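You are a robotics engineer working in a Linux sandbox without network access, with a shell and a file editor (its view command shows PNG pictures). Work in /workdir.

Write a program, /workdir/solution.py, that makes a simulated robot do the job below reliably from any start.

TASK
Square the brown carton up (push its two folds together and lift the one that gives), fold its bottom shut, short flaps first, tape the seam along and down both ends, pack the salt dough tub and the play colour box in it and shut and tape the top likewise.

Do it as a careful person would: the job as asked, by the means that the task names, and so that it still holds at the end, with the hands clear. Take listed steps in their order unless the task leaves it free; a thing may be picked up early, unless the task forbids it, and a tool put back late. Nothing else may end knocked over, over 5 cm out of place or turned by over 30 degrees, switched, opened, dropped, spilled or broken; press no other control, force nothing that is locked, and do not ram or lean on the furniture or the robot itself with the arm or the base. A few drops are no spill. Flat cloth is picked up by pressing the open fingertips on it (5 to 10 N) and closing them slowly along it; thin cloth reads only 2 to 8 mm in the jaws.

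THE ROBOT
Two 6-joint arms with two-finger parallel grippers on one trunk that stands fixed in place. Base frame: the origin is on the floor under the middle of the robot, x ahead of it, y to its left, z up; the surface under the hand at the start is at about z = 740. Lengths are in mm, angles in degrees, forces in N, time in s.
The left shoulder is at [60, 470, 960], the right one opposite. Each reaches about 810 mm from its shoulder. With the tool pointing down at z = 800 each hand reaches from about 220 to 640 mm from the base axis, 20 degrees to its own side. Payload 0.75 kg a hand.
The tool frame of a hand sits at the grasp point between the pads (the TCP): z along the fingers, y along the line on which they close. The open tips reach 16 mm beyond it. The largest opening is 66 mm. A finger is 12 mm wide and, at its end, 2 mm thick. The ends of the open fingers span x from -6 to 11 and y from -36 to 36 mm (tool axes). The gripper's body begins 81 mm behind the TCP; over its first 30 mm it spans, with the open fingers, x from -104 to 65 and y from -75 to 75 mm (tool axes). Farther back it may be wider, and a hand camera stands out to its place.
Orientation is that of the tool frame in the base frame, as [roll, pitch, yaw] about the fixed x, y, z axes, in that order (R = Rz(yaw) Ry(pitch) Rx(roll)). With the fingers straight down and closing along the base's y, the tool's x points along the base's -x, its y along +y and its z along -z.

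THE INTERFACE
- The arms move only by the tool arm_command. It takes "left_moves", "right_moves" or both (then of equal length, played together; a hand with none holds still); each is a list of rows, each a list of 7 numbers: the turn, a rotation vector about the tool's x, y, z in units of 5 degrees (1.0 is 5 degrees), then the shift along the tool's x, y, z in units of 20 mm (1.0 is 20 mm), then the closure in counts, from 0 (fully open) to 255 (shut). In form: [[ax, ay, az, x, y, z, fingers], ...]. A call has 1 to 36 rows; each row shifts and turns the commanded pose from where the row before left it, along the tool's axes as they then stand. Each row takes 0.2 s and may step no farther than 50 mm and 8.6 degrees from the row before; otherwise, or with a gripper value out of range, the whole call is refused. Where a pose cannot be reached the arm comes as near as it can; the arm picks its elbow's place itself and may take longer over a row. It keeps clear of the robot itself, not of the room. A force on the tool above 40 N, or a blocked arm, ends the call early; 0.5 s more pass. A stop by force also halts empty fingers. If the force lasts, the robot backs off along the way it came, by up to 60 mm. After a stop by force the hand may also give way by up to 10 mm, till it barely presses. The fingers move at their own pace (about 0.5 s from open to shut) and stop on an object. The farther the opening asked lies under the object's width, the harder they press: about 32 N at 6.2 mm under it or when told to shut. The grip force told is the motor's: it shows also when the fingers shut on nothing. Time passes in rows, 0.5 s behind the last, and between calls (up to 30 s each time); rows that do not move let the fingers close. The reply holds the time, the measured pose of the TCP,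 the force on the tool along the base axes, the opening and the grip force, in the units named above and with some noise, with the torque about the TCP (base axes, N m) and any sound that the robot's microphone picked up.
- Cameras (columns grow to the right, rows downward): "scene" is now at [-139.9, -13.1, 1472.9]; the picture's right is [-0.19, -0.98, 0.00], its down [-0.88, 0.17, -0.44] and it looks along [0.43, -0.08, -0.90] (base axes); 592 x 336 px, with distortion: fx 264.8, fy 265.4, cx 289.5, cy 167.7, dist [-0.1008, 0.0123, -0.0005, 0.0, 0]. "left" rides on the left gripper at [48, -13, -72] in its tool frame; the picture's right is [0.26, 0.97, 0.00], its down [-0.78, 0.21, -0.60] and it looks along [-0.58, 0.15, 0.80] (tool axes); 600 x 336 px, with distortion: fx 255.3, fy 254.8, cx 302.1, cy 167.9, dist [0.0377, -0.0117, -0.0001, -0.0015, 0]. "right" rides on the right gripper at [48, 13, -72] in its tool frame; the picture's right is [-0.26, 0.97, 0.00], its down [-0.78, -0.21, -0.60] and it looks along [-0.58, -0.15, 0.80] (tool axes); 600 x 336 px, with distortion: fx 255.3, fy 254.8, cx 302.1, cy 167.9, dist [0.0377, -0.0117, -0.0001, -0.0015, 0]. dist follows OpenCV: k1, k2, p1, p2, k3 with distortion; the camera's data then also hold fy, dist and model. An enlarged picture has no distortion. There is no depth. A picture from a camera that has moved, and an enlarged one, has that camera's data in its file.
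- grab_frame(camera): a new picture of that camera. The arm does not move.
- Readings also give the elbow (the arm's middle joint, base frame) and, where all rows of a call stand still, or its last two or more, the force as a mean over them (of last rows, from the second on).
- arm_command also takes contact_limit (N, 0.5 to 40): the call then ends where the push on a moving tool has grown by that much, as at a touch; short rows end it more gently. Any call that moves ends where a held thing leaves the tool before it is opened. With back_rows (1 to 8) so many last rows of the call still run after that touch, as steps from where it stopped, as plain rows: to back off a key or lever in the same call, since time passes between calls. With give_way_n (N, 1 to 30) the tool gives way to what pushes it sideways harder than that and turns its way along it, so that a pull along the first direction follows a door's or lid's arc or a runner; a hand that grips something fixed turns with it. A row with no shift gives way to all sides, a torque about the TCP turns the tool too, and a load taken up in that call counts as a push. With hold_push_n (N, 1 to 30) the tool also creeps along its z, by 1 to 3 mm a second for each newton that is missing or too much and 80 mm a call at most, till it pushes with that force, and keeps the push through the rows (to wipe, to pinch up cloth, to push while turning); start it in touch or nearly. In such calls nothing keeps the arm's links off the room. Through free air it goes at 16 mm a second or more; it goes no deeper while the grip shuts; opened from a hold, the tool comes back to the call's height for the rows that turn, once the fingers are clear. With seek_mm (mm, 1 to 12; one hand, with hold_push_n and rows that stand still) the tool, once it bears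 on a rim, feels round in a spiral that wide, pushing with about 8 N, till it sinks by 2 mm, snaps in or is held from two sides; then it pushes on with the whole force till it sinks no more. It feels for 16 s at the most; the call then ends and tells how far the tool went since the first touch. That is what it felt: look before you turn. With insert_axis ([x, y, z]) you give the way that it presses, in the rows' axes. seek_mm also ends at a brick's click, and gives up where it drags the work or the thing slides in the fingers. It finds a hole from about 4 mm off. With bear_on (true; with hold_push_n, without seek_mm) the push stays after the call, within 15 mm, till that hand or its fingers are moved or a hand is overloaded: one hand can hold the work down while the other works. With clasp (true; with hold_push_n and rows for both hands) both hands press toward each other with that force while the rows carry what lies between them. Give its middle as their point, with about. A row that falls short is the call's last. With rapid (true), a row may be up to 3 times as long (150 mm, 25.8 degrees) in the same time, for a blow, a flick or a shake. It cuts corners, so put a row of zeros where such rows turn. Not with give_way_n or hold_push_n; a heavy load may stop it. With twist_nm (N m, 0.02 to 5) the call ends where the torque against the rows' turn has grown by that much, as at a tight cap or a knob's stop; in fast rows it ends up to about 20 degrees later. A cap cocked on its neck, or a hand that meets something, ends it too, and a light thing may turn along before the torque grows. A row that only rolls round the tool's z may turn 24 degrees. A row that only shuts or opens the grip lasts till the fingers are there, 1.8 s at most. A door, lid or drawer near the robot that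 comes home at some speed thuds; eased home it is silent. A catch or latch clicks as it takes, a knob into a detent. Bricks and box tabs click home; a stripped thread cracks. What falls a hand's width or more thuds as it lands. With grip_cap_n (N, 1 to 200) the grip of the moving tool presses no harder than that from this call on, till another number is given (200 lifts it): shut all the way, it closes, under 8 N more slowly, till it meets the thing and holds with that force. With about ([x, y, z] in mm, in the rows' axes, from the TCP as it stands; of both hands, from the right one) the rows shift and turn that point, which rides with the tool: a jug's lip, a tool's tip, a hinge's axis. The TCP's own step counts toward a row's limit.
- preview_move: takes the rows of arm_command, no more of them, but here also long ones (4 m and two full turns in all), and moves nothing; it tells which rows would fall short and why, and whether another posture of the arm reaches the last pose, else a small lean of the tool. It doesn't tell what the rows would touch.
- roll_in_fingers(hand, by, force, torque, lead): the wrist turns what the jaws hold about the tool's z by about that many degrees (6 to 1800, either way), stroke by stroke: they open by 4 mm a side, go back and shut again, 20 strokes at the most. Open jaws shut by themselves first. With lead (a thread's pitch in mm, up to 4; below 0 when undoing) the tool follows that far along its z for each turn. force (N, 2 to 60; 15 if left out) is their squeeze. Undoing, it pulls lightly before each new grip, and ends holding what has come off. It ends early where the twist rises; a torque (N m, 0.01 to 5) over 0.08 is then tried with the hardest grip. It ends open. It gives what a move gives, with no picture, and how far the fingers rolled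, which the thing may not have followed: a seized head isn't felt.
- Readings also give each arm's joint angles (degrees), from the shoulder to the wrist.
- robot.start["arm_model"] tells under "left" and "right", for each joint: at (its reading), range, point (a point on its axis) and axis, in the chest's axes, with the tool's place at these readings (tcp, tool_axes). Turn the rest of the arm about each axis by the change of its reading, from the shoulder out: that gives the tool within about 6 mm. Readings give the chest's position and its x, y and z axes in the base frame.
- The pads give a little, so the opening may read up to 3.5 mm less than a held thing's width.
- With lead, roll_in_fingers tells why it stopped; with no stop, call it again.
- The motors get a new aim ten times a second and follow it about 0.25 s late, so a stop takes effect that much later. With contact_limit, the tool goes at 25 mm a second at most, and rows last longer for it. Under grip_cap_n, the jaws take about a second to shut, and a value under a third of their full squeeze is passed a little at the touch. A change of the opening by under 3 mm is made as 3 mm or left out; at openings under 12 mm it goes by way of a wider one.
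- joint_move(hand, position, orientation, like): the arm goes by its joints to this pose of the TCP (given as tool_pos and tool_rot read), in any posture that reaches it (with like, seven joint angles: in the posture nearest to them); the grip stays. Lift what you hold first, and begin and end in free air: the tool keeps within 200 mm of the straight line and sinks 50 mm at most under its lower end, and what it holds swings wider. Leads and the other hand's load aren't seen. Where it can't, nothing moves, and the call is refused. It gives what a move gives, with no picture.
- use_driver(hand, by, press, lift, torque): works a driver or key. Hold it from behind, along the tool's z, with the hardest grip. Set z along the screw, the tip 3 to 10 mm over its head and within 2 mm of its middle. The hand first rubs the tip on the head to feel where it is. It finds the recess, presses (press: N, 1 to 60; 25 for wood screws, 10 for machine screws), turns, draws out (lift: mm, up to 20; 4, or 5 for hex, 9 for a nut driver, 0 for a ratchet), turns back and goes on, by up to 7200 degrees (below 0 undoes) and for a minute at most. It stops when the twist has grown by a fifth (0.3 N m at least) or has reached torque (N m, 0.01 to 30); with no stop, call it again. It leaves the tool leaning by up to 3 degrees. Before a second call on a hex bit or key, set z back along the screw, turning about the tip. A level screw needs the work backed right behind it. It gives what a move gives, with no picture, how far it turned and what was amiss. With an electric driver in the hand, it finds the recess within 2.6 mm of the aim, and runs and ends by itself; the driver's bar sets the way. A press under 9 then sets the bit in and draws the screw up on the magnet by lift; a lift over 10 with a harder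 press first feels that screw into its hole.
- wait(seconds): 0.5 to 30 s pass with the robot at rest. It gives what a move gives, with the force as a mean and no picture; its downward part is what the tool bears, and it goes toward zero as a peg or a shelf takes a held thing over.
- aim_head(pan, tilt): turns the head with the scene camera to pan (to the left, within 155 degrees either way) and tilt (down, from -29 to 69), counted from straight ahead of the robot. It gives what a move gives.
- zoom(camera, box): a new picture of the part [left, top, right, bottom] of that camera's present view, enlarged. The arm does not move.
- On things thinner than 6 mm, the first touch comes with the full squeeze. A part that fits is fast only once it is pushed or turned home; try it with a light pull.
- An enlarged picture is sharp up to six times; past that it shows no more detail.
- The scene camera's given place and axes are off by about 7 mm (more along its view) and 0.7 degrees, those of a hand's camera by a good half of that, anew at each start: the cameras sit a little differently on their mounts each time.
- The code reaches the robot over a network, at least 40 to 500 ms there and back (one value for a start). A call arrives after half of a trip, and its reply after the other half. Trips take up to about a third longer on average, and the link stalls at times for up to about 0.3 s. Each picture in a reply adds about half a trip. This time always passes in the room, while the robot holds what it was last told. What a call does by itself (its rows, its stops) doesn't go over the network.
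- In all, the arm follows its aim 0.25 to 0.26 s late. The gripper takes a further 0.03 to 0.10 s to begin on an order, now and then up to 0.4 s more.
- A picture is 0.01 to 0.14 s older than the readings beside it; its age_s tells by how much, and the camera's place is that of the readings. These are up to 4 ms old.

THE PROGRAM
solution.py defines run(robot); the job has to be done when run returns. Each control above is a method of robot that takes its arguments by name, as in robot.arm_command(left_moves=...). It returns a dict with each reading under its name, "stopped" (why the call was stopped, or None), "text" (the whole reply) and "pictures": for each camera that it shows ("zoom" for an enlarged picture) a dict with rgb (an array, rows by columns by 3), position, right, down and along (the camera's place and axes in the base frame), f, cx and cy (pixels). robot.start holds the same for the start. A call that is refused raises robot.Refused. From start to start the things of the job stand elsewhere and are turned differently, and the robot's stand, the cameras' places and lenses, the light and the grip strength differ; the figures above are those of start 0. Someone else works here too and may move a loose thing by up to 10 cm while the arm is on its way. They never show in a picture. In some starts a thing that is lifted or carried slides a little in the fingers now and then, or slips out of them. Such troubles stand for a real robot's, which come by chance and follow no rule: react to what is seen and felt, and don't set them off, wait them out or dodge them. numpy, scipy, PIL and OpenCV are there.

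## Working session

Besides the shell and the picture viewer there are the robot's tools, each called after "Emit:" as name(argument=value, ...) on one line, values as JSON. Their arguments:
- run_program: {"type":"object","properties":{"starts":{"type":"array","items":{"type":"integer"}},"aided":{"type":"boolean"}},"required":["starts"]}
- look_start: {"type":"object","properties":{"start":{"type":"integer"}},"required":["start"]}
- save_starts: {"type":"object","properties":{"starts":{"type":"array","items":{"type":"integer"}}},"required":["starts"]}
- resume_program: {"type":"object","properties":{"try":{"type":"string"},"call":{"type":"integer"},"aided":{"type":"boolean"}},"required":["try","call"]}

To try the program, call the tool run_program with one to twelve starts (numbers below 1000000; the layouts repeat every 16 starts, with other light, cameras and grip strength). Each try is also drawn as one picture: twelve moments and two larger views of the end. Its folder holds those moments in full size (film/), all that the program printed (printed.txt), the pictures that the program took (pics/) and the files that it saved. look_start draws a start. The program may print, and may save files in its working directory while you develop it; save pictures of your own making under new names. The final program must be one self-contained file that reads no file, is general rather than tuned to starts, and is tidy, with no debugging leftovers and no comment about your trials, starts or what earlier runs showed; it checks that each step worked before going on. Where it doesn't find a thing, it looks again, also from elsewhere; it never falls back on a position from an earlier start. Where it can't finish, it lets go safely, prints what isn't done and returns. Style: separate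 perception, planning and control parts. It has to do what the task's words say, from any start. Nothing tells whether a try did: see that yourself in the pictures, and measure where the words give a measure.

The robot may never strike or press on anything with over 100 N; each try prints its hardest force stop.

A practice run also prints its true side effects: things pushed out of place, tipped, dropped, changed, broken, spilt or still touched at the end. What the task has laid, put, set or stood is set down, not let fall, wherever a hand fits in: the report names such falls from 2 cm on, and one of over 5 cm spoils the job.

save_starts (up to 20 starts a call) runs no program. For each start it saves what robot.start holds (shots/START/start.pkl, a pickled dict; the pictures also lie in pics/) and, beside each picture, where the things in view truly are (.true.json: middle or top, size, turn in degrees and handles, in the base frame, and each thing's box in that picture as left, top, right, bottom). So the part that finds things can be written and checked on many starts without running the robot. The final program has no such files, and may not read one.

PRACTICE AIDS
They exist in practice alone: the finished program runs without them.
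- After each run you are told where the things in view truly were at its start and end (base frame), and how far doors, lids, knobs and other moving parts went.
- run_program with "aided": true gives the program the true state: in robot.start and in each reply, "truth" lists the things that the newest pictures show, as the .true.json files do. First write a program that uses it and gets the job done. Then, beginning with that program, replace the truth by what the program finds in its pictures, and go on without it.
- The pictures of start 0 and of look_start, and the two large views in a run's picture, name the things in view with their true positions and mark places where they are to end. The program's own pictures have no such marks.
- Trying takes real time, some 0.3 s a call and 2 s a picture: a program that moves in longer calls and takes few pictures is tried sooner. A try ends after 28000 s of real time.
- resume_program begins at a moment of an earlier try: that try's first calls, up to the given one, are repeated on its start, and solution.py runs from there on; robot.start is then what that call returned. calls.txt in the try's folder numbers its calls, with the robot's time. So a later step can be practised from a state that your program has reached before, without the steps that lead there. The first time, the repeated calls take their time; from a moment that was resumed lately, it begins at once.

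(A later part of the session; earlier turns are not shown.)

```bash
cd /workdir && cat src/g_plan.py
```

```text
# ======================================================================== planning

PLATFORM_EDGE, PLATFORM_TOP = 176.0, 833.0
LEAFLET_SLOPE, CLUTTER_TOP = 0.51, TABLE + 78
HOVER, OVER_RIM = 85 * Z, (LID + RIM + 15) * Z
REST = {'left': at((330, 340, 990), DOWN), 'right': at((330, -400, 990), DOWN)}
ASIDE = vec(-25, -25, 110, 0, 90, -25)
VIEWPOINTS = np.array([[58, 36, 53, -15, 72, 104], [82, 14, 98, -47, 54, 130], [82, 27, 110, -108, 77, -96],
                       [80, 2, 123, -72, 74, -7], [53, 31, 50, -18, 98, 13], [21, -12, 127, 55, 46, -30],
                       [25, 7, 133, 115, 46, -23], [33, 7, 125, 98, 25, -59]], float)


def posture(hand, q):
    """The tool's pose at joint angles given for the right arm, mirrored for the left."""
    return forward(hand, q * MIRROR[hand])[0]


def stance(yaw, tilt):
    """Fingers down, closing across the direction yaw, their tips ahead of the wrist along it by tilt."""
    return about_z(yaw) @ about_y(-tilt) @ DOWN


def first_good(options, ease, enough):
    """The first of the options whose ease is enough, else the easiest; and its ease."""
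    scored = []
    for option in options:
        scored.append((option, ease(option)))
        if scored[-1][1] >= enough:
            break
    return max(scored, key=lambda entry: entry[1])


def hand_corners(opening):
    """The corners of the gripper's rail, of its two cameras and of the fingers' bulges, in the tool frame."""
    half = opening / 2 + 23
    return np.vstack([block((-28, -76, -100), (25, 76, -69)), block((-110, -25, -132), (-62, 25, -97)),
                      block((38, -25, -90), (62, 25, -68)), block((-18, -half, -29), (18, half, -20))])


def footprint(solids):
    """Points all round the footprint of some solids, and within it."""
    hull = cv2.convexHull(np.vstack(solids)[:, :2].astype(np.float32))[:, 0].astype(float)
    rim = np.vstack([np.linspace(a, b, int(np.linalg.norm(b - a) / 12) + 1, endpoint=False)
                     for a, b in zip(hull, np.roll(hull, 1, axis=0))])
    return np.vstack([rim, 0.4 * rim[::2] + 0.6 * rim.mean(0)])


class Room:
    """The free space over the table, with some of the job's things, and perhaps the open carton, standing on it."""

    def __init__(self, table_map, places, carton=None):
        self.map, self.edge, self.carton = table_map, table_map.edge, carton
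        solids = [solid for thing, place in places.items() for solid in placed(place, thing.body)]
        taken = table_map.taken.copy()
        for solid in solids + ([] if carton is None else placed(carton, [block(-HALF_SIZE, HALF_SIZE)])):
            cv2.fillConvexPoly(taken, cv2.convexHull(table_map.cells(solid)[:, ::-1].astype(np.int32)), 1)
        self.distance = table_map.CELL * (cv2.distanceTransform(1 - taken, cv2.DIST_L2, 5)
                                          - cv2.distanceTransform(taken, cv2.DIST_L2, 5))

    def gap(self, points):
        """How far points on the table lie from what stands there."""
        cells = self.map.cells(points)
        return self.distance[cells[..., 0], cells[..., 1]]

    def clearance(self, points):
        """How near the nearest of these points in the air comes to the table, the platform, a leaflet or a thing."""
        x, _, z = points.T
        leaflet = self.map.back_line[self.map.cells(points)[:, 1]] + LEAFLET_SLOPE * (z - TABLE) - x
        gaps = [z - TABLE, np.maximum(x - PLATFORM_EDGE, z - PLATFORM_TOP), leaflet, np.maximum(self.gap(points), z - CLUTTER_TOP)]
        if self.carton is not None:
            beside = (abs((points - self.carton.p) @ self.carton.R) - HALF_SIZE)[:, :2].max(1)
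            gaps.append(np.maximum(beside, z - TABLE - LID - RIM) - 8)
        return np.min(gaps)

    def ease(self, hand, poses, opening=66):
        """How comfortably a hand takes these poses; below zero it cannot."""
        margins = [25.0]
        for pose in poses:
            margins += [1.5 * (joint_margin(hand, pose) - 6), self.clearance(placed(pose, [hand_corners(opening)])[0])]
        return min(margins)


class Bite:
    """Where the fingertips take the tub or the box: how far ahead of its middle, how high, and at which tilt."""

    def __init__(self, ahead, height, tilt):
        self.ahead, self.height, self.tilt = ahead, height, tilt

    def grip(self, place, yaw):
        return at(place.p + about_z(yaw) @ vec(self.ahead, 0, self.height), stance(yaw, self.tilt))

    def viewpoint(self, place, yaw):
        """The pose from which the hand's camera sees the thing before the grip."""
        pose = Bite(self.ahead, self.height, min(self.tilt, 35)).grip(place, yaw)
        return pose + HOVER + 30 * pose.R[:, 0]


PARKING = {TUB: [Bite(0, 42, tilt) for tilt in (0, 20, -20, 35, 50)],
           BOX: [Bite(ahead, max(27, 0.56 * tilt), tilt) for ahead in (0, -28, 28) for tilt in (0, 20, -20, 35, 50, 65)]}
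PACKING = {TUB: Bite(0, 44, 20), BOX: Bite(20, 34, 22)}


def best_grip(room, hand, thing, place, bites):
    """The ease, the bite and the yaw of the best grip of this hand on the tub or the box."""
    def merit(grip):
        ease, bite, yaw = grip
        twist = abs(inverse(hand, bite.grip(place, yaw))[5]) if ease > -20 else 180
        return ease - 0.2 * abs(bite.tilt) - 0.2 * abs(bite.ahead) - 0.03 * twist
    yaws = range(0, 360, 20) if thing is TUB else heading(place) + vec(0, 180)
    return max(((room.ease(hand, [bite.grip(place, yaw) + lift for lift in (0 * Z, HOVER)]), bite, yaw)
                for bite in bites for yaw in yaws), key=merit)


def stowing(carton, thing):
    """The left hand's pose that sets the tub or the box on the carton's floor; it leans the tub, to keep clear of the flaps."""
    along, across, yaw, lean = (58, -20, 18, 16) if thing is TUB else (-10, -12, 0, 0)
    place, bite = carton * upright(along, across, yaw, 2 * BOARD - LID), PACKING[thing]
    return bite.grip(place, heading(place) - 90).turned(place.R @ Y * -lean, place(-TUB_RADIUS, 0, 0))


def packing_ease(room, thing, place):
    """How comfortably the left hand takes the tub or the box from a place and stows it in the room's open carton."""
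    pose = stowing(room.carton, thing)
    reach = min(joint_margin('left', pose + lift) for lift in (0 * Z, OVER_RIM))
    return min(best_grip(room, 'left', thing, place, [PACKING[thing]])[0], 1.5 * (reach - 3))


class Stations:
    """Where the carton is squared up, where it is folded and taped, and where it is packed."""

    def __init__(self, room, gun):
        beside_gun = np.vstack(placed(gun, GUN.body))[:, 1].max() + 310
        y = np.clip(beside_gun, -80, 15)
        self.squaring = upright(min(400, room.map.back(y - 240, y + 100) - 135), y)
        self.taping = upright(min(max(350, room.edge + 88), room.map.back(-250, 0) - 172), -115, 135)
        self.packing = upright(min(self.taping.p[0] - 5, room.map.back(-70, 130) - 168), 30, 90)

    def spare(self, points):
        """How far points on the table lie from where the carton and the hands will work."""
        x, y = np.moveaxis(points[..., :2] - self.squaring.p[:2], -1, 0)
        return np.minimum.reduce([y - 185, np.maximum(y - 255, abs(x) - 30),
                                  np.maximum(y - 215, np.maximum(-x, x - 110)), points[..., 1] - self.packing.p[1] - 120])


def parking_margin(room, stations, thing, place):
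    outline = footprint(placed(place, thing.body))
    return min(room.gap(outline).min() - 8, stations.spare(outline).min(), outline[:, 0].min() - room.edge - 4)


def spots(room, stations, thing, place, midway=False):
    """Places to set a thing down, the best first: out of the way, or midway within both hands' reach."""
    grid = np.stack(np.meshgrid(np.arange(240, 560, 10.0), np.arange(-60, 370, 10.0)), -1).reshape(-1, 2)
    ranked = []
    for yaw in ([0] if thing is TUB else [0, 45, 90, 135]):
        outline = grid[:, None] + footprint(placed(upright(0, 0, yaw), thing.body))
        margin = np.minimum(room.gap(outline).min(1) - 8, outline[..., 0].min(1) - room.edge - 4)
        if midway:
            merit = np.minimum(margin, 15) - 0.15 * np.hypot(grid[:, 0] - 300, 2 * grid[:, 1])
        else:
            merit = (np.minimum(np.minimum(margin, stations.spare(outline).min(1)), 20)
                     - 0.02 * np.linalg.norm(grid - place.p[:2], axis=1) - 0.04 * abs(grid[:, 0] - 350))
        ranked += [(merit[i], *grid[i], yaw) for i in np.flatnonzero(margin > 0)]
    return [upright(*entry[1:]) for entry in sorted(ranked, reverse=True)[:60]]


def carrying_height(room, thing, start, end):
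    """Just off the table where the way is free, else over all that stands on it."""
    way = np.linspace(start.p, end.p, 30)
    reach = np.linalg.norm(footprint(thing.body), axis=1).max()
    return 18.0 if room.gap(way).min() > reach + 12 else CLUTTER_TOP - TABLE + 10


def sliding_route(room, start, goal):
    """Poses of the flat carton on its way to a goal, each nudged clear of what stands near."""
    centre = FLAT_CARTON.anchor * (1, 1, 0)
    turning = wrap(heading(goal) - heading(start))
    count = int(max(np.linalg.norm(goal(centre) - start(centre)) / 25, abs(turning) / 6)) + 2
    nudges = np.array([(dx, dy, 0) for dx, dy in product(range(-60, 61, 6), repeat=2)], float)
    route, last = [], np.zeros(3)
    for share in np.arange(1, count + 1) / count:
        pose = at(start(centre) + (goal(centre) - start(centre)) * share, start.R @ about_z(turning * share), centre)
        gaps = room.gap(footprint(placed(pose, FLAT_CARTON.body)) + nudges[:, None, :2]).min(1)
        merit = np.minimum(gaps, 14) - 0.1 * np.linalg.norm(nudges, axis=1) - 0.1 * np.linalg.norm(nudges - last, axis=1)
        last = nudges[np.argmax(merit)]
        route.append(pose + last)
    return route + [goal]


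def sliding_grips(room, route):
    """The hands' poses on the flat carton, in its frame, that serve along a whole route: both hands', or the right one's."""
    def best(hand, y, yaws):
        def ease(grip):
            return room.ease(hand, [pose * grip + lift for pose in route[::2] + route[-1:] for lift in (0 * Z, 50 * Z)])
        grip = max((at((0, y, 9), stance(yaw, tilt)) for yaw in yaws for tilt in (0, 15, 28, 40)),
                   key=lambda grip: ease(grip) - 20 * grip.R[2, 2])
        return grip if ease(grip) > 0 else None
    both = {'left': best('left', 50, range(-105, -10, 15)), 'right': best('right', -190, range(15, 110, 15))}
    if all(both.values()):
        return both
    alone = best('right', -70, range(-20, 100, 15))
    if alone is None:
        raise Failed('the flat carton lies out of reach')
    return {'right': alone}


SQUEEZE = ((8, 6), (14, 6), (14, 10), (14, 14), (14, 18), (14, 22), (20, 19), (30, 13), (45, 8.5), (60, 7), (75, 6), (87, 5.5))


def raised(angle):
    """How the top of the lying carton has moved, in its frame, when the side walls stand at angle."""
    return WIDTH * vec(0, -cosd(angle), sind(angle))


def fold_prop(place, y, z, angle):
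    """The shut left hand at the lying carton's left fold, leaning away from walls that stand at angle."""
    return at(place(0, y, z), place.R @ turn((-np.interp(angle, (30, 75), (36, 45)), 0, 0)) @ DOWN)


def fold_lifter(place, angle, height, out, rise):
    """The open right hand with its outer fingertip at the right fold, which it meets at height while that lies flat."""
    below = BOARD + raised(2)[2] - height + np.interp(angle, (15, 45, 75), (0, 3, 5))
    point = vec(0, -LENGTH / 2 - 1 - 2.5 * sind(angle) - out, BOARD - below + rise) + raised(angle)
    return at(place(point), place.R @ turn((12, 0, 0)) @ stance(0, np.interp(angle, (30, 80), (0, 20))), OUTER)


def top_presser(place, angle, rise):
    """The open right hand with its inner fingertip on top of the lying carton."""
    yaw, lean, pitch = (np.interp(angle, (87, 100, 125), values) for values in ((0, 0, 30), (3, -6, -6), (20, 25, 35)))
    R = place.R @ about_z(yaw) @ turn((lean, 0, 0)) @ stance(0, pitch)
    return at(place(vec(-6, -38, 2 * BOARD + rise) + raised(angle)), R, INNER)


def flap_pinch():
    """The right hand's pose on the long flap at -y of the standing carton, in the carton's frame."""
    return at((-15, -WIDTH / 2 - BOARD / 2, HEIGHT / 2 + 39), about_y(-25) @ DOWN)


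def as_standing(place):
    """The frame that the squared, lying carton has when it stands, its end toward the robot being the upper one."""
    return place * Pose((0, 0, WIDTH / 2 + BOARD), np.column_stack([Y, -Z, -X]))


def raising_route(place, goal):
    """Poses of the carton as it is turned up about its far edge and drawn in toward a goal."""
    lying, edge = as_standing(place), place(RIM, 0, 0)
    route = [lying.turned(place.R @ Y * angle, edge) + place.R @ vec(-back, -0.9 * angle, 3 + 0.1 * angle)
             for angle, back in ((15, 30), (30, 77), (50, 150), (70, 192), (90, 235))]
    return route + [goal + 12 * Z]


def leaning(carton, along, across, closing):
    """Fingers down with the wrist leaning toward the carton's +x by along and its +y by across; closing is in its axes."""
    return carton.R @ frame(-vec(np.tan(np.radians(along)), np.tan(np.radians(across)), 1), closing)


def short_flap(side, angle, reach, across):
    """Where a fingertip bears on the short flap at the carton's +x or -x end, and the way that it pushes."""
    normal = vec(side * cosd(angle), 0, sind(angle))
    hinge = vec(side * LENGTH / 2, across, HEIGHT / 2 - 3)
    return hinge + reach * vec(-side * sind(angle), 0, cosd(angle)) + (4.2 + 0.8 * cosd(angle)) * normal, -normal


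def short_flap_pinch(carton, side, angle, reach):
    """A hand astride the short flap at the carton's +x or -x end, its fingertips that far from the crease."""
    R = about_y(-side * angle) @ frame(-Z, X)
    return carton * at(vec(side * (LENGTH + BOARD) / 2, 0, HEIGHT / 2 - 3) - reach * R[:, 2], R)


def dragging_hand(carton, station):
    """The hand and the end to draw the open carton by: if it can be reached the near end, where the weight lies."""
    places = carton, upright(*station.p[:2], heading(station), carton.p[2])
    reached = min(joint_margin('left', short_flap_pinch(place, 1, 0, reach)) for place in places for reach in (40, 80)) > 2
    return ('left', 1) if reached else ('right', -1)


def long_flap(side, angle, reach, along):
    """Where a fingertip bears on the long flap at the carton's +y or -y side, and the way that it pushes."""
    normal = vec(0, side * cosd(angle), sind(angle))
    hinge = vec(along, side * WIDTH / 2, HEIGHT / 2 + 1)
    return hinge + reach * vec(0, -side * sind(angle), cosd(angle)) + 5.5 * normal, -normal


def flap_holder(carton, angle, reach):
    """The open left hand with its outer finger on the long flap at -y; once that is shut, the inner one is on the other."""
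    return at(carton(long_flap(-1, angle, reach, 66)[0]), leaning(carton, 30, 0, -Y), INNER * (0, 1, 1))


GUN_HANG, GUN_TURNING = 43, vec(400, -420, 950)
WALL = HALF_SIZE[0] + ROLLER_RADIUS


def gun_grip(place, zero):
    """The right hand's pose on the lying gun's handle, as square to it as the wrist's range allows."""
    poses = [at(place(GUN_HANDLE + GUN_MIDDLE * Z), place.R @ about_z(180 + off) @ DOWN)
             for off in sorted(range(-16, 17), key=abs)]
    for pose in poses:
        joints = [inverse('right', pose + lift) for lift in (0 * Z, HOVER)]
        if all(q is not None and abs(q[5] - zero[5]) < JOINT_HIGH[5] - 3 and abs(q[5]) < 178 for q in joints):
            return pose
    raise Failed('the tape gun lies out of reach')


def gun_hold(hang):
    """The tool's pose in the gun's frame when the gun hangs down from the fingers by this angle."""
    return at(GUN_HANDLE, about_y(-hang) @ about_z(180) @ DOWN)


def gun_raised(grip, angle, held=GUN_HANDLE):
    """The hand's pose when it has raised the gun's handle by angle, the gun's toe staying on the table."""
    lying = grip * gun_hold(0).inverse()
    return at(lying.turned(lying.R @ Y * angle, lying(GUN_TOE))(held), grip.R)


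def gun_shown(carton):
    """The hand's pose that shows the hanging gun to the head, turned the way that it will tape."""
    return at(GUN_TURNING, about_z(heading(carton) - 90) @ DOWN)


def gun_lifted(grip):
    """The hand's pose at the place where the gun is turned, its wrist rolled as it is at the grip."""
    bearing = lambda point: np.degrees(np.arctan2(*(point - SHOULDER['right'])[1::-1]))
    return at(GUN_TURNING, about_z(bearing(GUN_TURNING) - bearing(grip.p)) @ grip.R)


def gun_turning(start, end):
    """Poses between two with the fingers down, the wrist turning the way round that its range allows."""
    first, last = (inverse('right', pose) for pose in (start, end))
    return [at(start(TIP) + (end(TIP) - start(TIP)) * share, forward('right', first + (last - first) * share)[0].R)
            for share in np.linspace(0, 1, 7)[1:]]


def under(gun):
    """The place on the table of a gun that lies on its side plate with its handle where this one's is."""
    tail = gun(GUN_TAIL)
    return at((*tail[:2], TABLE), about_z(heading(gun)), GUN_TAIL * (1, 1, 0))


def toppling(room, gun, home):
    """The shut right hand's poses that tip the gun over from its edge: onto its side plate if there is room for that."""
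    def path(side, yaw, tilt):
        way, roll = side * gun.R[:, 2], gun(GUN_ROLL[0].mean(0))
        return [at(roll + out * way + rise * Z, stance(heading(gun) + yaw, tilt)) for out, rise in ((-55, 150), (-55, 30), (45, 30))]

    def merit(choice):
        side, _, tilt = choice
        fallen = upright(*(gun.p + side * 55 * gun.R[:, 2])[:2], heading(gun))
        space = min(room.gap(footprint(placed(fallen, GUN.body))).min() + 20, fallen.p[1] - home.p[1] + 70)
        return min(room.ease('right', path(*choice), 0), space, 12) - 3 * side - 0.03 * abs(tilt)
    return path(*max(product((-1, 1), range(0, 360, 30), (0, 20, 40)), key=merit))


def upended(place, angle):
    """Where the end of the gun's handle is when the gun has been swung up about its toe."""
    lying = place + GUN_MIDDLE * Z
    return lying.turned(lying.R @ Y * angle, lying(GUN_TOE))(GUN_TAIL)


def fetching(room, gun, home):
    """The hand's poses that take a fallen gun by the end of its handle and upend it, and those that lay it down at home."""
    def paths(spin, tilt, skew):
        place, goal, last = under(gun), home * upright(0, 0, skew, 0), spin + 180 * (gun.R[2, 2] < 0)
        rising = [at(upended(place, angle), stance(heading(gun) + spin, tilt * (1 - angle / 90))) for angle in range(0, 91, 15)]
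        return rising, [at(upended(goal, angle), stance(heading(goal) + last, 0.55 * angle * cosd(last))) for angle in range(70, -1, -10)]

    def merit(choice):
        rising, sinking = paths(*choice)
        ease = room.ease('right', [rising[0], rising[0] + HOVER] + sinking, 50)
        return min(ease, 12) - 0.05 * abs(choice[1]) - 0.05 * abs(choice[2])
    return paths(*max(product((0, 180), (0, 20, -20, 35, -35, 50, -50), (0, 35, -35)), key=merit))


def taping_gun(carton, along, height, lean):
    """The gun's pose with its roller over the seam, its handle leaning ahead by lean."""
    return at(carton(along, 0, height), carton.R @ about_y(lean) @ np.column_stack([-Z, -X, Y]), ROLLER)


def far_end_viewpoint(carton):
    """The right hand's pose that shows the carton's far end to its camera."""
    return at(carton(-WALL - 50, 0, LID + 5), stance(heading(carton), 8))


def side_holder(carton):
    """The shut left hand on the long flap at -y, leaning out of the gun's way."""
    return at(carton(0, -52, LID + 3), leaning(carton, 26, -42, X))


WRIST = np.vstack([block((-35, -35, z), (35, 35, z + 25)) for z in (-240, -190, -140)])
BARE, SHALLOW = 30.0, 80.0


class Clasp:
    """How both hands hold the carton by its end walls: the point midway between them, their tilt, roll, opening and force."""

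    def __init__(self, middle, tilt=26.0, roll=0.0, opening=66.0, force=8.0):
        self.middle, self.tilt, self.roll, self.opening, self.force = middle, tilt, roll, opening, force

    def pose(self, hand, out=0.0):
        """The hand with its fingertips on its end wall, or that far out from it."""
        side = 1 if hand == 'left' else -1
        R = about_y(side * self.tilt) @ about_z(90 + side * (90 + self.roll)) @ DOWN
        tips = block((-3.5, -self.opening / 2 - 2, 0), (8.5, self.opening / 2 + 2, 0)) @ R.T
        return self.middle * at(side * (HALF_SIZE[0] + out - (side * (tips - 2.5 * R[:, 0]))[:, 0].min()) * X, R, TIP + 2.5 * X)


def between(corners, step, spin):
    """Poses through some corners, no farther apart than a step and a spin."""
    poses = corners[:1]
    for one, other in zip(corners, corners[1:]):
        count = np.ceil(max(np.linalg.norm(other.p - one.p) / step, np.linalg.norm(rotvec(one.R.T @ other.R)) / spin))
        poses += [one.toward(other, share) for share in np.arange(1, count + 1) / max(count, 1)]
    return poses


def shifting_route(carton, station):
    """Clasps that take the carton, standing on its head, to a station: moving only along its length, and turning."""
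    corners = [carton + (4 - BARE) * Z]
    goal = Pose((*station.p[:2], corners[0].p[2]), station.R)
    aside = goal.inverse()(corners[0].p)[1]
    if abs(aside) > 12 and abs(wrap(heading(carton) - heading(goal))) < 20:
        corners.append(Pose(corners[0].p, about_z(100 if heading(goal) > 112 else 120)))
    crossing = sind(heading(corners[-1]) - heading(goal))
    if abs(crossing) > 0.25:
        corners.append(corners[-1] - corners[-1].R @ X * aside / crossing)
    corners += [Pose(corners[-1].p, goal.R), goal]
    return [Clasp(place) for place in between(corners, 25, 9)]


def flipping_route(carton, height):
    """Clasps that lift the carton off its head, turn it over about its long axis at a height, and stand it on its bottom."""
    clasp = lambda z, tilt, roll: Clasp(Pose((*carton.p[:2], TABLE + z), carton.R), tilt, roll, opening=14, force=12)
    return ([clasp(RIM - BARE + rise, SHALLOW, 90) for rise in (0, 14)] + [clasp(height - 10, 86, 90)]
            + [clasp(height, 90, roll) for roll in np.linspace(90, 270, 7)]
            + [clasp(height - 15, 85, 270)] + [clasp(LID + BARE + rise, SHALLOW, 270) for rise in (18, 6, -3)])


def flipping_ease(room, carton, height):
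    """How far the hands stay from everything, and from their joints' limits, while they turn the carton over."""
    poses = [(hand, clasp.pose(hand, out)) for clasp in flipping_route(carton, height) for hand in HANDS for out in (0, 25)]
    return min(min(room.ease(hand, [pose], 14), room.clearance(placed(pose, [WRIST])[0])) for hand, pose in poses)


def flipping_place(room, packing):
    """Where, and how high, the carton is best turned over: low, and near the packing station."""
    options = [(packing - shift * Y, height) for shift in range(0, 161, 16) for height in (140, 170, 200)]
    return max(options, key=lambda option: min(flipping_ease(room, *option), 14) + 0.03 * option[0].p[1] - 0.05 * option[1])
```

```bash
cd /workdir && cat src/b_control.py src/z_run.py; sed -n 1,330p src/h_job.py
```

```text
# ======================================================================== control

OPEN, SHUT = 0, 255
RESTING_FORCE, SINKING_FORCE = vec(0, 0, -1.7), 4.5


def closure(opening):
    return int(SHUT * (1 - opening / 66))


class Load:
    """What a hand carries: its weight, and in the tool frame its centre of mass and the point at which it bears on the work."""

    def __init__(self, weight=0.0, centre=(0, 0, 0), point=(0, 0, 0)):
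        self.weight, self.centre, self.point = weight * Z, vec(*centre), vec(*point)

    def wrench(self, R, push):
        """The force and the twist that the tool must exert to carry the load and make it push."""
        return push + self.weight, (np.cross(R @ self.point, push) + np.cross(R @ self.centre, self.weight)) / 1000


class Arm:
    """What the program knows of one arm: its aim, its command and the play in its joints."""

    load = Load()

    def __init__(self, hand, reading):
        self.hand, self.zero = hand, np.zeros(6)
        self.read(reading)
        self.closure, self.push = OPEN if self.opening > 60 else SHUT, np.zeros(3)
        self.rebase()

    def read(self, reading):
        get = lambda name: np.array(reading[f'{self.hand}_{name}'], float)
        told = Pose(get('tool_pos'), Rotation.from_euler('xyz', get('tool_rot'), degrees=True).as_matrix())
        self.force, self.opening = get('wrist_force'), float(get('opening'))
        self.q = get('joint angles')[[0, 1, 3, 4, 5, 6]] * MIRROR[self.hand] + self.zero
        self.pose = forward(self.hand, self.q)[0] * self.told(self.q).inverse() * told

    def told(self, q):
        """The pose that the motors tell, and must be told, when the joints truly stand at q."""
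        return forward(self.hand, q - self.zero)[0]

    def yielding(self, q):
        return yielding(self.hand, q, *self.load.wrench(forward(self.hand, q)[0].R, self.push))

    def felt_command(self):
        """Where the command must stand, to judge by the measured pose and the motors' force."""
        q = self.measured_joints()
        return self.told(q + yielding(self.hand, q, RESTING_FORCE - self.force)[0])

    def measured_joints(self):
        q = inverse(self.hand, self.pose, self.q)
        return self.q if q is None else q

    def rebase(self, command=None):
        """Aim at the measured pose, after the robot has set its command by itself."""
        self.aim, self.q_aim, self.trim = self.pose, self.measured_joints(), np.zeros(6)
        self.command, self.unsure = command or self.felt_command(), command is None
        lead, friction = self.yielding(self.q_aim)
        q = inverse(self.hand, self.command, self.q_aim)
        self.play = np.zeros(6) if q is None else np.clip(wrap(q + self.zero - self.q_aim - lead) / friction, -1, 1)

    def row_to(self, aim):
        """One row that brings the tool to aim, allowing for load and friction in the joints."""
        q = inverse(self.hand, within_reach(self.hand, aim), self.q_aim)
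        self.play = np.clip(self.play + wrap(q - self.q_aim) / 0.15, -1, 1)
        self.aim, self.q_aim = aim, q
        lead, friction = self.yielding(q)
        return self.row(self.told(q + lead + friction * self.play + self.trim))

    def row(self, command):
        """The row that takes the command there, or as far that way as a row may go."""
        step = self.command.inverse() * command
        shift, spin = step.p, rotvec(step.R)
        shift = shift * min(1, 49.5 / max(np.linalg.norm(shift), 1e-9))
        spin = spin * min(1, 8.5 / max(np.linalg.norm(spin), 1e-9))
        self.command = self.command * Pose(shift, turn(spin))
        return [*map(float, spin / 5), *map(float, shift / 20), int(self.closure)]

    def point(self, local=TIP):
        return self.pose(local)


class Rig:
    """The robot's two arms and its cameras."""

    def __init__(self, robot):
        self.robot = robot
        self.arms = {hand: Arm(hand, robot.start) for hand in HANDS}
        self.left, self.right = self.arms['left'], self.arms['right']
        self.reply = self.readings = robot.start
        self.heard = ''

    def call(self, name, **arguments):
        self.reply = getattr(self.robot, name)(**arguments)
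        self.heard += self.reply['text'].partition('heard:')[2].partition('\n')[0]
        if 'left_tool_pos' in self.reply:
            self.readings = self.reply
            for arm in self.arms.values():
                arm.read(self.reply)
        return self.reply

    def set_zeros(self, calibration):
        for hand, arm in self.arms.items():
            arm.zero = calibration.joints(hand)
            arm.read(self.readings)
            arm.rebase(arm.command)

    def swing(self, arm, pose):
        """Go to a pose by the joints, through free air."""
        q = inverse(arm.hand, within_reach(arm.hand, pose))
        command = arm.told(q + arm.yielding(q)[0])
        self.call('joint_move', hand=arm.hand, position=command.p.tolist(),
                  orientation=Rotation.from_matrix(command.R).as_euler('xyz', degrees=True).tolist(),
                  like=np.insert(q * MIRROR[arm.hand], 2, 0).tolist())
        if self.reply['stopped']:
            self.recover(arm)
            raise Stopped('a swing was stopped')
        arm.rebase(command)

    def move(self, paths, step=30.0, spin=6.0, ease=True, **options):
        """Lead one arm or both through lists of poses, in step with each other."""
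        paths = {arm: [path] if isinstance(path, Pose) else list(path) for arm, path in paths.items()}
        legs = max(len(path) for path in paths.values())
        last = {arm: arm.aim for arm in paths}
        moments = []
        for leg in range(legs):
            goal = {arm: path[min(leg, len(path) - 1)] for arm, path in paths.items()}
            length = max(max(np.linalg.norm(goal[arm].p - last[arm].p) / step,
                             np.linalg.norm(rotvec(last[arm].R.T @ goal[arm].R)) / spin) for arm in paths)
            count = max(1, int(np.ceil(length - 1e-6)))
            shares = list(np.arange(1, count + 1) / count)
            if ease and leg == legs - 1 and length * step / count > 12:
                shares.insert(-1, 1 - 0.2 / count)
            moments += [{arm: last[arm].toward(goal[arm], share) for arm in paths} for share in shares]
            last = goal
        for first in range(0, len(moments), 36):
            self.play(moments[first:first + 36], **options)

    def travel(self, goals, **options):
        """Go straight to far poses, each wrist turning the way round that its joints allow."""
        paths = {}
        for arm, goal in goals.items():
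            q = inverse(arm.hand, within_reach(arm.hand, goal))
            paths[arm] = [at(arm.aim(TIP) + (goal(TIP) - arm.aim(TIP)) * share,
                             forward(arm.hand, arm.q_aim + (q - arm.q_aim) * share)[0].R) for share in (1 / 3, 2 / 3, 1)]
        self.move(paths, **options)

    def play(self, moments, **options):
        """Send one call's worth of aims."""
        rows = {f'{arm.hand}_moves': [arm.row_to(moment[arm]) for moment in moments] for arm in moments[0]}
        reply = self.call('arm_command', **rows, **options)
        if reply['stopped']:
            self.recover(*moments[0])
            raise Stopped(reply['stopped'])
        for arm in moments[0]:
            if f'{arm.hand} hand out of reach' in reply['text']:
                aim = arm.aim
                arm.rebase()
                if np.linalg.norm(arm.aim.p - aim.p) > 40:
                    raise Stopped('a hand fell short of its aim')

    def recover(self, *moved):
        """Take up the commands again after a stop. A hand that was only holding something down presses again."""
        others_reset = "row's line" not in self.reply['stopped']
        for arm in self.arms.values():
            aim = arm.aim
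            if arm in moved or others_reset:
                arm.rebase()
            if arm not in moved and others_reset and arm.push.any():
                self.call('arm_command', **{f'{arm.hand}_moves': [arm.row_to(aim) for _ in range(2)]})

    def resync(self, arm):
        """In free air, tell the arm its command anew if a stop has left that uncertain."""
        if arm.unsure:
            self.swing(arm, arm.aim)

    def settle(self, *arms, within=1.5, tries=3):
        """Trim the joints till the tool rests where it is aimed."""
        for _ in range(tries):
            off = [arm for arm in arms if np.linalg.norm(arm.point() - arm.aim(TIP)) > within]
            if not off:
                break
            for arm in off:
                error = wrap(arm.q_aim - arm.measured_joints())
                wrong = np.abs(error) > 0.07
                back = wrong & (error * arm.play < 0)
                arm.trim += np.where(wrong, error, 0)
                arm.play = np.where(back, np.sign(error) * 0.7, arm.play)
            self.play([{arm: arm.aim for arm in off}])

    def grip(self, arm, closure, **options):
        arm.closure = closure
        self.call('arm_command', **{f'{arm.hand}_moves': [[0, 0, 0, 0, 0, 0, int(closure)]]}, **options)
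        return arm.opening

    def press(self, arm, push):
        """Stand still and exert this force."""
        arm.push = np.array(push, float)
        self.move({arm: [arm.aim, arm.aim]})

    def touch(self, arm, depth, force=3.5):
        """Sink straight down, by depth at the most, till the tool meets something. True if it did."""
        friction_to_come = max(0.0, SINKING_FORCE - arm.push[2] - arm.force[2])
        rows = [arm.row(arm.command - 4 * Z) for _ in range(int(np.ceil(depth / 4)))]
        stopped = self.call('arm_command', **{f'{arm.hand}_moves': rows}, contact_limit=force + friction_to_come)['stopped']
        if not stopped:
            arm.rebase(arm.command)
        elif "row's line" in stopped:
            arm.rebase(arm.command + (arm.felt_command().p - arm.command.p) * Z)
        else:
            arm.rebase()
        arm.unsure = True
        return bool(stopped)


def run(robot):
    job = Job(robot)
    steps = job.steps()
    for done, (_, step) in enumerate(steps):
        try:
            step()
        except (Failed, robot.Refused) as trouble:
            job.give_up()
            print(f'Stopped: {trouble}. Not done: ' + '; '.join(name for name, _ in steps[done:]) + '.')
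            return
    print('The carton is packed, and taped at the bottom and the top.')


# ======================================================================== the job

GRIP_FORCE = 20
WIDTHS = {TUB: (46, 60), BOX: (37, 51), GUN: (16, 28), FALLEN_GUN: (16, 28), FLAT_CARTON: (0.8, 9)}


class Job:
    """The steps of the job, each with its check."""

    def __init__(self, robot):
        self.rig = Rig(robot)
        self.left, self.right = self.rig.left, self.rig.right
        self.eyes = Eyes(self.rig)
        self.places, self.carton, self.floor = {}, None, {self.left: 0.0, self.right: 0.0}
        self.taken, self.gun_home, self.gun_fell, self.hold = {}, None, False, None

    def persist(self, attempt, tries, trouble, *arms):
        """Repeat an attempt till it tells that its aim is reached. Where a move is stopped, these hands or both back off first."""
        stopped = False
        for count in range(tries):
            try:
                if stopped:
                    self.back_off(*arms or (self.left, self.right))
                    stopped = False
                if attempt(count):
                    return
            except Stopped:
                stopped = True
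        raise Failed(trouble)

    def back_off(self, *arms):
        """Put back whatever these hands hold, and take them to rest."""
        ways = {arm: -Z if arm.push[2] < -7 else arm.aim.R[:, 2] for arm in arms}
        for arm in arms:
            thing, grip = self.taken.get(arm, (None, None))
            if thing is GUN and self.holds(arm, GUN):
                self.return_gun()
                continue
            arm.push, self.gun_fell = np.zeros(3), self.gun_fell or thing is GUN
            if thing in (TUB, BOX) and self.holds(arm, thing):
                lift = max(arm.aim.p[2] + 40, TABLE + LID + RIM + 60) - grip.p[2]
                self.rig.move({arm: arm.aim + (grip.p[2] + lift - arm.aim.p[2]) * Z}, step=15)
                self.rig.travel({arm: grip + lift * Z}, step=20)
                self.set_down(arm, grip)
            elif thing in (FLAT_CARTON, FALLEN_GUN):
                self.rig.touch(arm, 15)
            if thing is not None:
                self.let_go(arm, min(66, arm.opening + 14))
        self.rig.move({arm: arm.aim - 30 * ways[arm] for arm in arms}, step=15)
        self.rest(*arms)

    def give_up(self):
        """Let go of everything safely, as far as that can be done."""
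        for _ in range(3):
            try:
                return self.back_off(self.left, self.right)
            except (Failed, self.rig.robot.Refused):
                continue

    # ---- getting to know the room

    def calibrate(self):
        """Take pictures from many sides, to learn where the hands and the cameras truly are."""
        rig, eyes = self.rig, self.eyes
        for arm in (self.left, self.right):
            rig.swing(arm, posture(arm.hand, ASIDE))
        rig.call('aim_head', pan=0, tilt=52)
        shots = [eyes.shot('scene', (x, y, x + 210, y + 119)) for x, y in ((190, 60), (190, 140), (60, 80), (320, 90))]
        for shift in (0, 6):
            for arm in (self.left, self.right):
                for q in VIEWPOINTS:
                    rig.swing(arm, posture(arm.hand, q - vec(shift, shift, 0, 0, 0, 0)))
                    shots.append(eyes.shot(arm.hand))
                rig.swing(arm, posture(arm.hand, ASIDE))
            if eyes.calibrate(shots):
                return rig.set_zeros(eyes.calibration)
        raise Failed('the cameras show too little to place the hands by')

    def survey(self):
        for thing in (FLAT_CARTON, GUN, TUB, BOX):
            self.find(thing)
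        self.map = self.eyes.table_map(self.places)
        self.eyes.note_backdrop(self.map)
        self.stations = Stations(self.room(*self.places), self.places[GUN])
        for arm in (self.left, self.right):
            self.rig.swing(arm, REST[arm.hand])

    def room(self, *without, carton=None):
        places = {thing: place for thing, place in self.places.items() if thing not in without}
        return Room(self.map, places, carton or self.carton)

    def find(self, thing):
        """Find a thing on the table: from the head, and failing that from the hands."""
        place = self.eyes.find(thing, near=self.places.get(thing))
        for arm, q in product((self.left, self.right), VIEWPOINTS[[4, 5]]):
            if place is None and arm not in self.taken and not arm.push.any():
                back = arm.aim
                self.rig.grip(arm, OPEN)
                self.rig.swing(arm, posture(arm.hand, q))
                place = self.eyes.find(thing, arm.hand) or self.eyes.find(thing)
                self.rig.swing(arm, back)
        if place is None:
            raise Failed(f'the {thing.name} is not to be seen')
        self.places[thing] = place
        return place

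    def rest(self, *arms):
        """Raise these hands and take them out of the head's sight of the work."""
        for arm in arms:
            arm.push, arm.trim = np.zeros(3), np.zeros(6)
        self.rig.move({arm: arm.aim + max(0, (930 if self.carton else 900) - arm.aim(TIP)[2]) * Z for arm in arms})
        self.rig.travel({arm: REST[arm.hand] for arm in arms})
        for arm in arms:
            self.rig.resync(arm)

    # ---- taking and setting down the tub and the box

    def pick(self, arm, thing, bites):
        """Grip the tub or the box where it stands. Gives the bite that was taken."""
        rig, place = self.rig, self.places[thing]
        arm.closure = OPEN
        for _ in range(4):
            ease, bite, yaw = best_grip(self.room(thing, FLAT_CARTON), arm.hand, thing, place, bites)
            if ease < -16:
                raise Stopped(f'the {thing.name} stands out of reach')
            rig.travel({arm: bite.viewpoint(place, yaw)})
            before, place = place, self.eyes.find(thing, arm.hand, place) or self.find(thing)
            self.places[thing] = place
            if np.linalg.norm(place.p - before.p) < 15:
                break
        grip = bite.grip(place, yaw + wrap(heading(place) - heading(before), 180))
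        rig.move({arm: [grip + HOVER, grip + 45 * Z]})
        rig.move({arm: grip}, step=5, contact_limit=20)
        rig.settle(arm)
        self.taken[arm] = thing, grip
        rig.grip(arm, SHUT, grip_cap_n=GRIP_FORCE)
        self.check_hold(arm, thing)
        return bite

    def holds(self, arm, thing):
        return WIDTHS[thing][0] < arm.opening < WIDTHS[thing][1]

    def check_hold(self, arm, thing):
        if not self.holds(arm, thing):
            raise Stopped(f'the {thing.name} is not in the hand')

    def let_go(self, arm, opening=66):
        arm.push, arm.load = np.zeros(3), Load()
        self.rig.grip(arm, closure(opening), grip_cap_n=200)
        self.taken.pop(arm, None)

    def set_down(self, arm, pose):
        """Lower what the hand holds till it stands."""
        self.rig.move({arm: pose + 12 * Z}, step=12)
        self.rig.touch(arm, 28)

    def packing_station(self, thing, place):
        """The best place for the open carton while a thing is packed from where it stands, and the ease of that."""
        options = [self.stations.packing + vec(0, -shift, LID) for shift in (0, 20, 40, 55)]
        return first_good(options, lambda carton: packing_ease(self.room(thing, FLAT_CARTON, carton=carton), thing, place), 11)

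    def park(self, thing):
        """Stand the tub or the box where the left hand can take it for packing, and where it is not in the way till then."""
        def attempt(count):
            place, room, slack = self.find(thing), self.room(thing, FLAT_CARTON), 5 * count
            out_of_the_way = self.carton is not None or parking_margin(room, self.stations, thing, place) > 2 - slack
            if out_of_the_way and self.packing_station(thing, place)[1] > max(1, 5 - slack):
                return True
            arm = first_good((self.left, self.right), lambda arm: best_grip(room, arm.hand, thing, place, PARKING[thing])[0], 0)[0]
            bite = self.pick(arm, thing, PARKING[thing])
            place, room = self.places[thing], self.room(thing)

            def ease(spot):
                setting = best_grip(room, arm.hand, thing, spot, [bite])[0] + 5
                return setting if arm is self.right or setting < 0 else min(setting, self.packing_station(thing, spot)[1])
            spot = first_good(spots(room, self.stations, thing, place, midway=arm is self.right) + [place], ease, 10)[0]
            grip = bite.grip(spot, best_grip(room, arm.hand, thing, spot, [bite])[2])
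            lift = carrying_height(self.room(thing, FLAT_CARTON), thing, place, spot) * Z
            self.rig.move({arm: arm.aim + lift}, step=15)
            self.rig.travel({arm: grip + lift}, step=20)
            self.set_down(arm, grip)
            self.places[thing] = spot
            self.let_go(arm)
            self.rest(arm)
        self.persist(attempt, 7, f'the {thing.name} cannot be moved out of the way')

    def make_room(self):
        self.park(TUB)
        self.park(BOX)

    # ---- squaring the carton up

    def slide_carton(self):
        """Slide the flat carton, under the fingertips, to where both hands can work on it."""
        rig, goal = self.rig, self.stations.squaring

        def attempt(_):
            place = self.find(FLAT_CARTON)
            if np.linalg.norm(place.p - goal.p) < 18 and abs(wrap(heading(place))) < 5:
                return True
            room = self.room(FLAT_CARTON)
            route = sliding_route(room, place, goal)
            grips = {rig.arms[hand]: grip for hand, grip in sliding_grips(room, [place] + route).items()}
            for arm in grips:
                arm.closure = OPEN
            rig.travel({arm: place * grip + 120 * Z for arm, grip in grips.items()})
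            rig.move({arm: place * grip + 15 * Z for arm, grip in grips.items()})
            if all(rig.touch(arm, 30) for arm in grips):
                grips = {arm: grip + (arm.aim.p - (place * grip).p) * Z for arm, grip in grips.items()}
                for pose in route:
                    for arm, grip in grips.items():
                        way = (pose * grip).p - arm.aim.p
                        arm.push = (way / max(np.linalg.norm(way), 5) * 4.5 - 11 * Z) / len(grips)
                    rig.move({arm: pose * grip for arm, grip in grips.items()}, step=8, spin=2, ease=False)
            self.rest(*grips)
        self.persist(attempt, 7, 'the flat carton cannot be slid into reach of both hands')

    def lift_fold(self, place, angle, height):
        """Push the carton's two folds together and lift the right one. Gives the carton's place once its walls stand."""
        rig, left, right = self.rig, self.left, self.right
        left.closure, right.closure = SHUT, OPEN
        floor = {left: 0.0, right: 0.0}
        prop = lambda y, rise=0.0, angle=0.0: fold_prop(place, y, floor[left] + rise, angle)
        lifter = lambda angle, out=0.0, rise=0.0: fold_lifter(place, angle, height, out, floor[right] + rise)
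        rig.travel({left: prop(125, 170), right: lifter(angle, 14, 170 - raised(angle)[2])})
        rig.move({left: prop(115, 22), right: lifter(angle, 14, 14)})
        for arm, point in [(left, TIP), (right, OUTER)][:2 if angle < 9 else 1]:
            rig.touch(arm, 40)
            floor[arm] = self.floor[arm] = arm.point(point)[2] - TABLE
        left.push = -3 * Z
        wanted = lifter(angle)(OUTER)[2]
        for _ in range(4):
            rig.move({left: prop(106), right: [lifter(angle, 14, -6), lifter(angle, 14), lifter(angle, 7)]}, step=8)
            error = right.point(OUTER)[2] - wanted
            if abs(error) < 0.5:
                break
            floor[right] -= error
        rig.move({left: prop(LENGTH / 2), right: lifter(angle)}, step=8)

        def squeeze(angle, force):
            way = unit(LENGTH * Y - raised(angle)) * force
            left.push, right.push = place.R @ vec(0, -way[1], -3), place.R @ (way - np.interp(angle, (20, 45), (0, 1.5)) * Z)
            rig.move({left: [prop(LENGTH / 2, angle=angle)] * 2, right: [lifter(angle)] * 2}, step=8, spin=3)
            span = lambda one, other: np.linalg.norm(one(TIP) - other(OUTER))
            return span(left.pose, right.pose) - span(left.aim, right.aim)

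        squeeze(angle, 3)
        first, path = squeeze(angle, 6), [angle]
        place = place + place.R @ Y * (place.inverse()(left.point())[1] - LENGTH / 2 - 1)
        for step, force in (stage for stage in SQUEEZE if stage[0] > angle):
            path.append(step)
            if not -16 < squeeze(step, force) < first + (5.5 if step <= 30 else 20):
                break
        else:
            return place
        for step in sorted(set(path[:-1]), reverse=True):
            squeeze(step, 4)
        left.push, right.push = np.zeros(3), np.zeros(3)
        rig.move({left: left.aim + place.R @ vec(0, 8, 16), right: right.aim - place.R @ Y * 15}, step=6)
        rig.move({left: left.aim + place.R @ vec(0, 70, 150), right: right.aim + 120 * Z})
        return None

    def overbend(self, place, angle, furthest):
        """Lean the walls far past upright by a fingertip on top, so that they spring back to square."""
        rig, left, right = self.rig, self.left, self.right
        propped, right.closure = left.push.any(), OPEN
        top = lambda angle, rise: top_presser(place, angle, rise)
        if not propped:
            rig.travel({right: top(angle, 60)})
            rig.move({right: top(angle, 12)})
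        right.push = place.R @ vec(0, 2, -4)
        rig.move({right: top(angle, -2)}, step=4, spin=2)
        rise = right.point(INNER)[2] - top(angle, 0)(INNER)[2]
        right.push = place.R @ vec(0, 2, -8)
        rig.move({right: [top(angle, rise + 3), top(angle, rise), top(angle, rise)]})
        if propped:
            left.push = np.zeros(3)
            rig.move({left: left.aim + place.R @ vec(0, 35, 8), right: top(97, rise)}, step=6, spin=2)
            rig.move({left: left.aim + place.R @ vec(0, 110, 190)})
        for step in np.linspace(97, furthest, 6):
            right.push = place.R @ vec(0, np.interp(step, (90, 120), (2.5, 0)), -np.interp(step, (100, 140), (8, 4)))
            rig.move({right: top(step, rise)}, step=8, spin=3)
        rig.call('wait', seconds=6)
        right.push = np.zeros(3)
        rig.move({right: [top(step, rise + 0.15 * (furthest - step)) for step in np.linspace(furthest, 100, 4)[1:]]
                  + [top(95, 35)]}, step=10, spin=4)

    def square_up(self):
        heights, furthest = (7.7, 8.5, 7, 9.3, 7.7, 6.2, 8.5, 7, 10, 7.7), 141

        def attempt(count):
            nonlocal furthest
            place, angle = self.eyes.tube(self.places[FLAT_CARTON])
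            if place is None or angle < 9:
                self.slide_carton()
                place, angle = self.places[FLAT_CARTON], 2
            self.places[FLAT_CARTON] = place
            if abs(angle - 90) < 6:
                return True
            if angle < 76:
                place, angle = self.lift_fold(place, angle, heights[count] if angle < 9 else -2), 87
            else:
                furthest += 0.8 * (90 - angle)
            if place is not None:
                self.overbend(place, angle, furthest)
            self.rest(self.left, self.right)
        self.persist(attempt, len(heights), 'the carton does not stay square')

    def raise_carton(self, place, goal):
        """Take the lying carton by its upper bottom flap and stand it on its head."""
        rig, arm = self.rig, self.right
        level = as_standing(place) * flap_pinch()
        grip = level.turned(place.R @ Y * 18, level(TIP))
        arm.closure = OPEN
        rig.swing(arm, grip - 60 * grip.R[:, 2] + 90 * Z)
        rig.move({arm: grip - 50 * grip.R[:, 2]})
        rig.settle(arm)
        rig.move({arm: grip}, step=10)
        self.taken[arm] = FLAT_CARTON, grip
        rig.grip(arm, SHUT)
        self.check_hold(arm, FLAT_CARTON)
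        rig.move({arm: [pose * flap_pinch() for pose in raising_route(place, goal)]}, step=12, spin=4)
        rig.settle(arm)
        rig.move({arm: goal * flap_pinch()}, step=4)
        self.let_go(arm, 27)
        rig.move({arm: arm.aim + 55 * Z})
        self.rest(arm)
```

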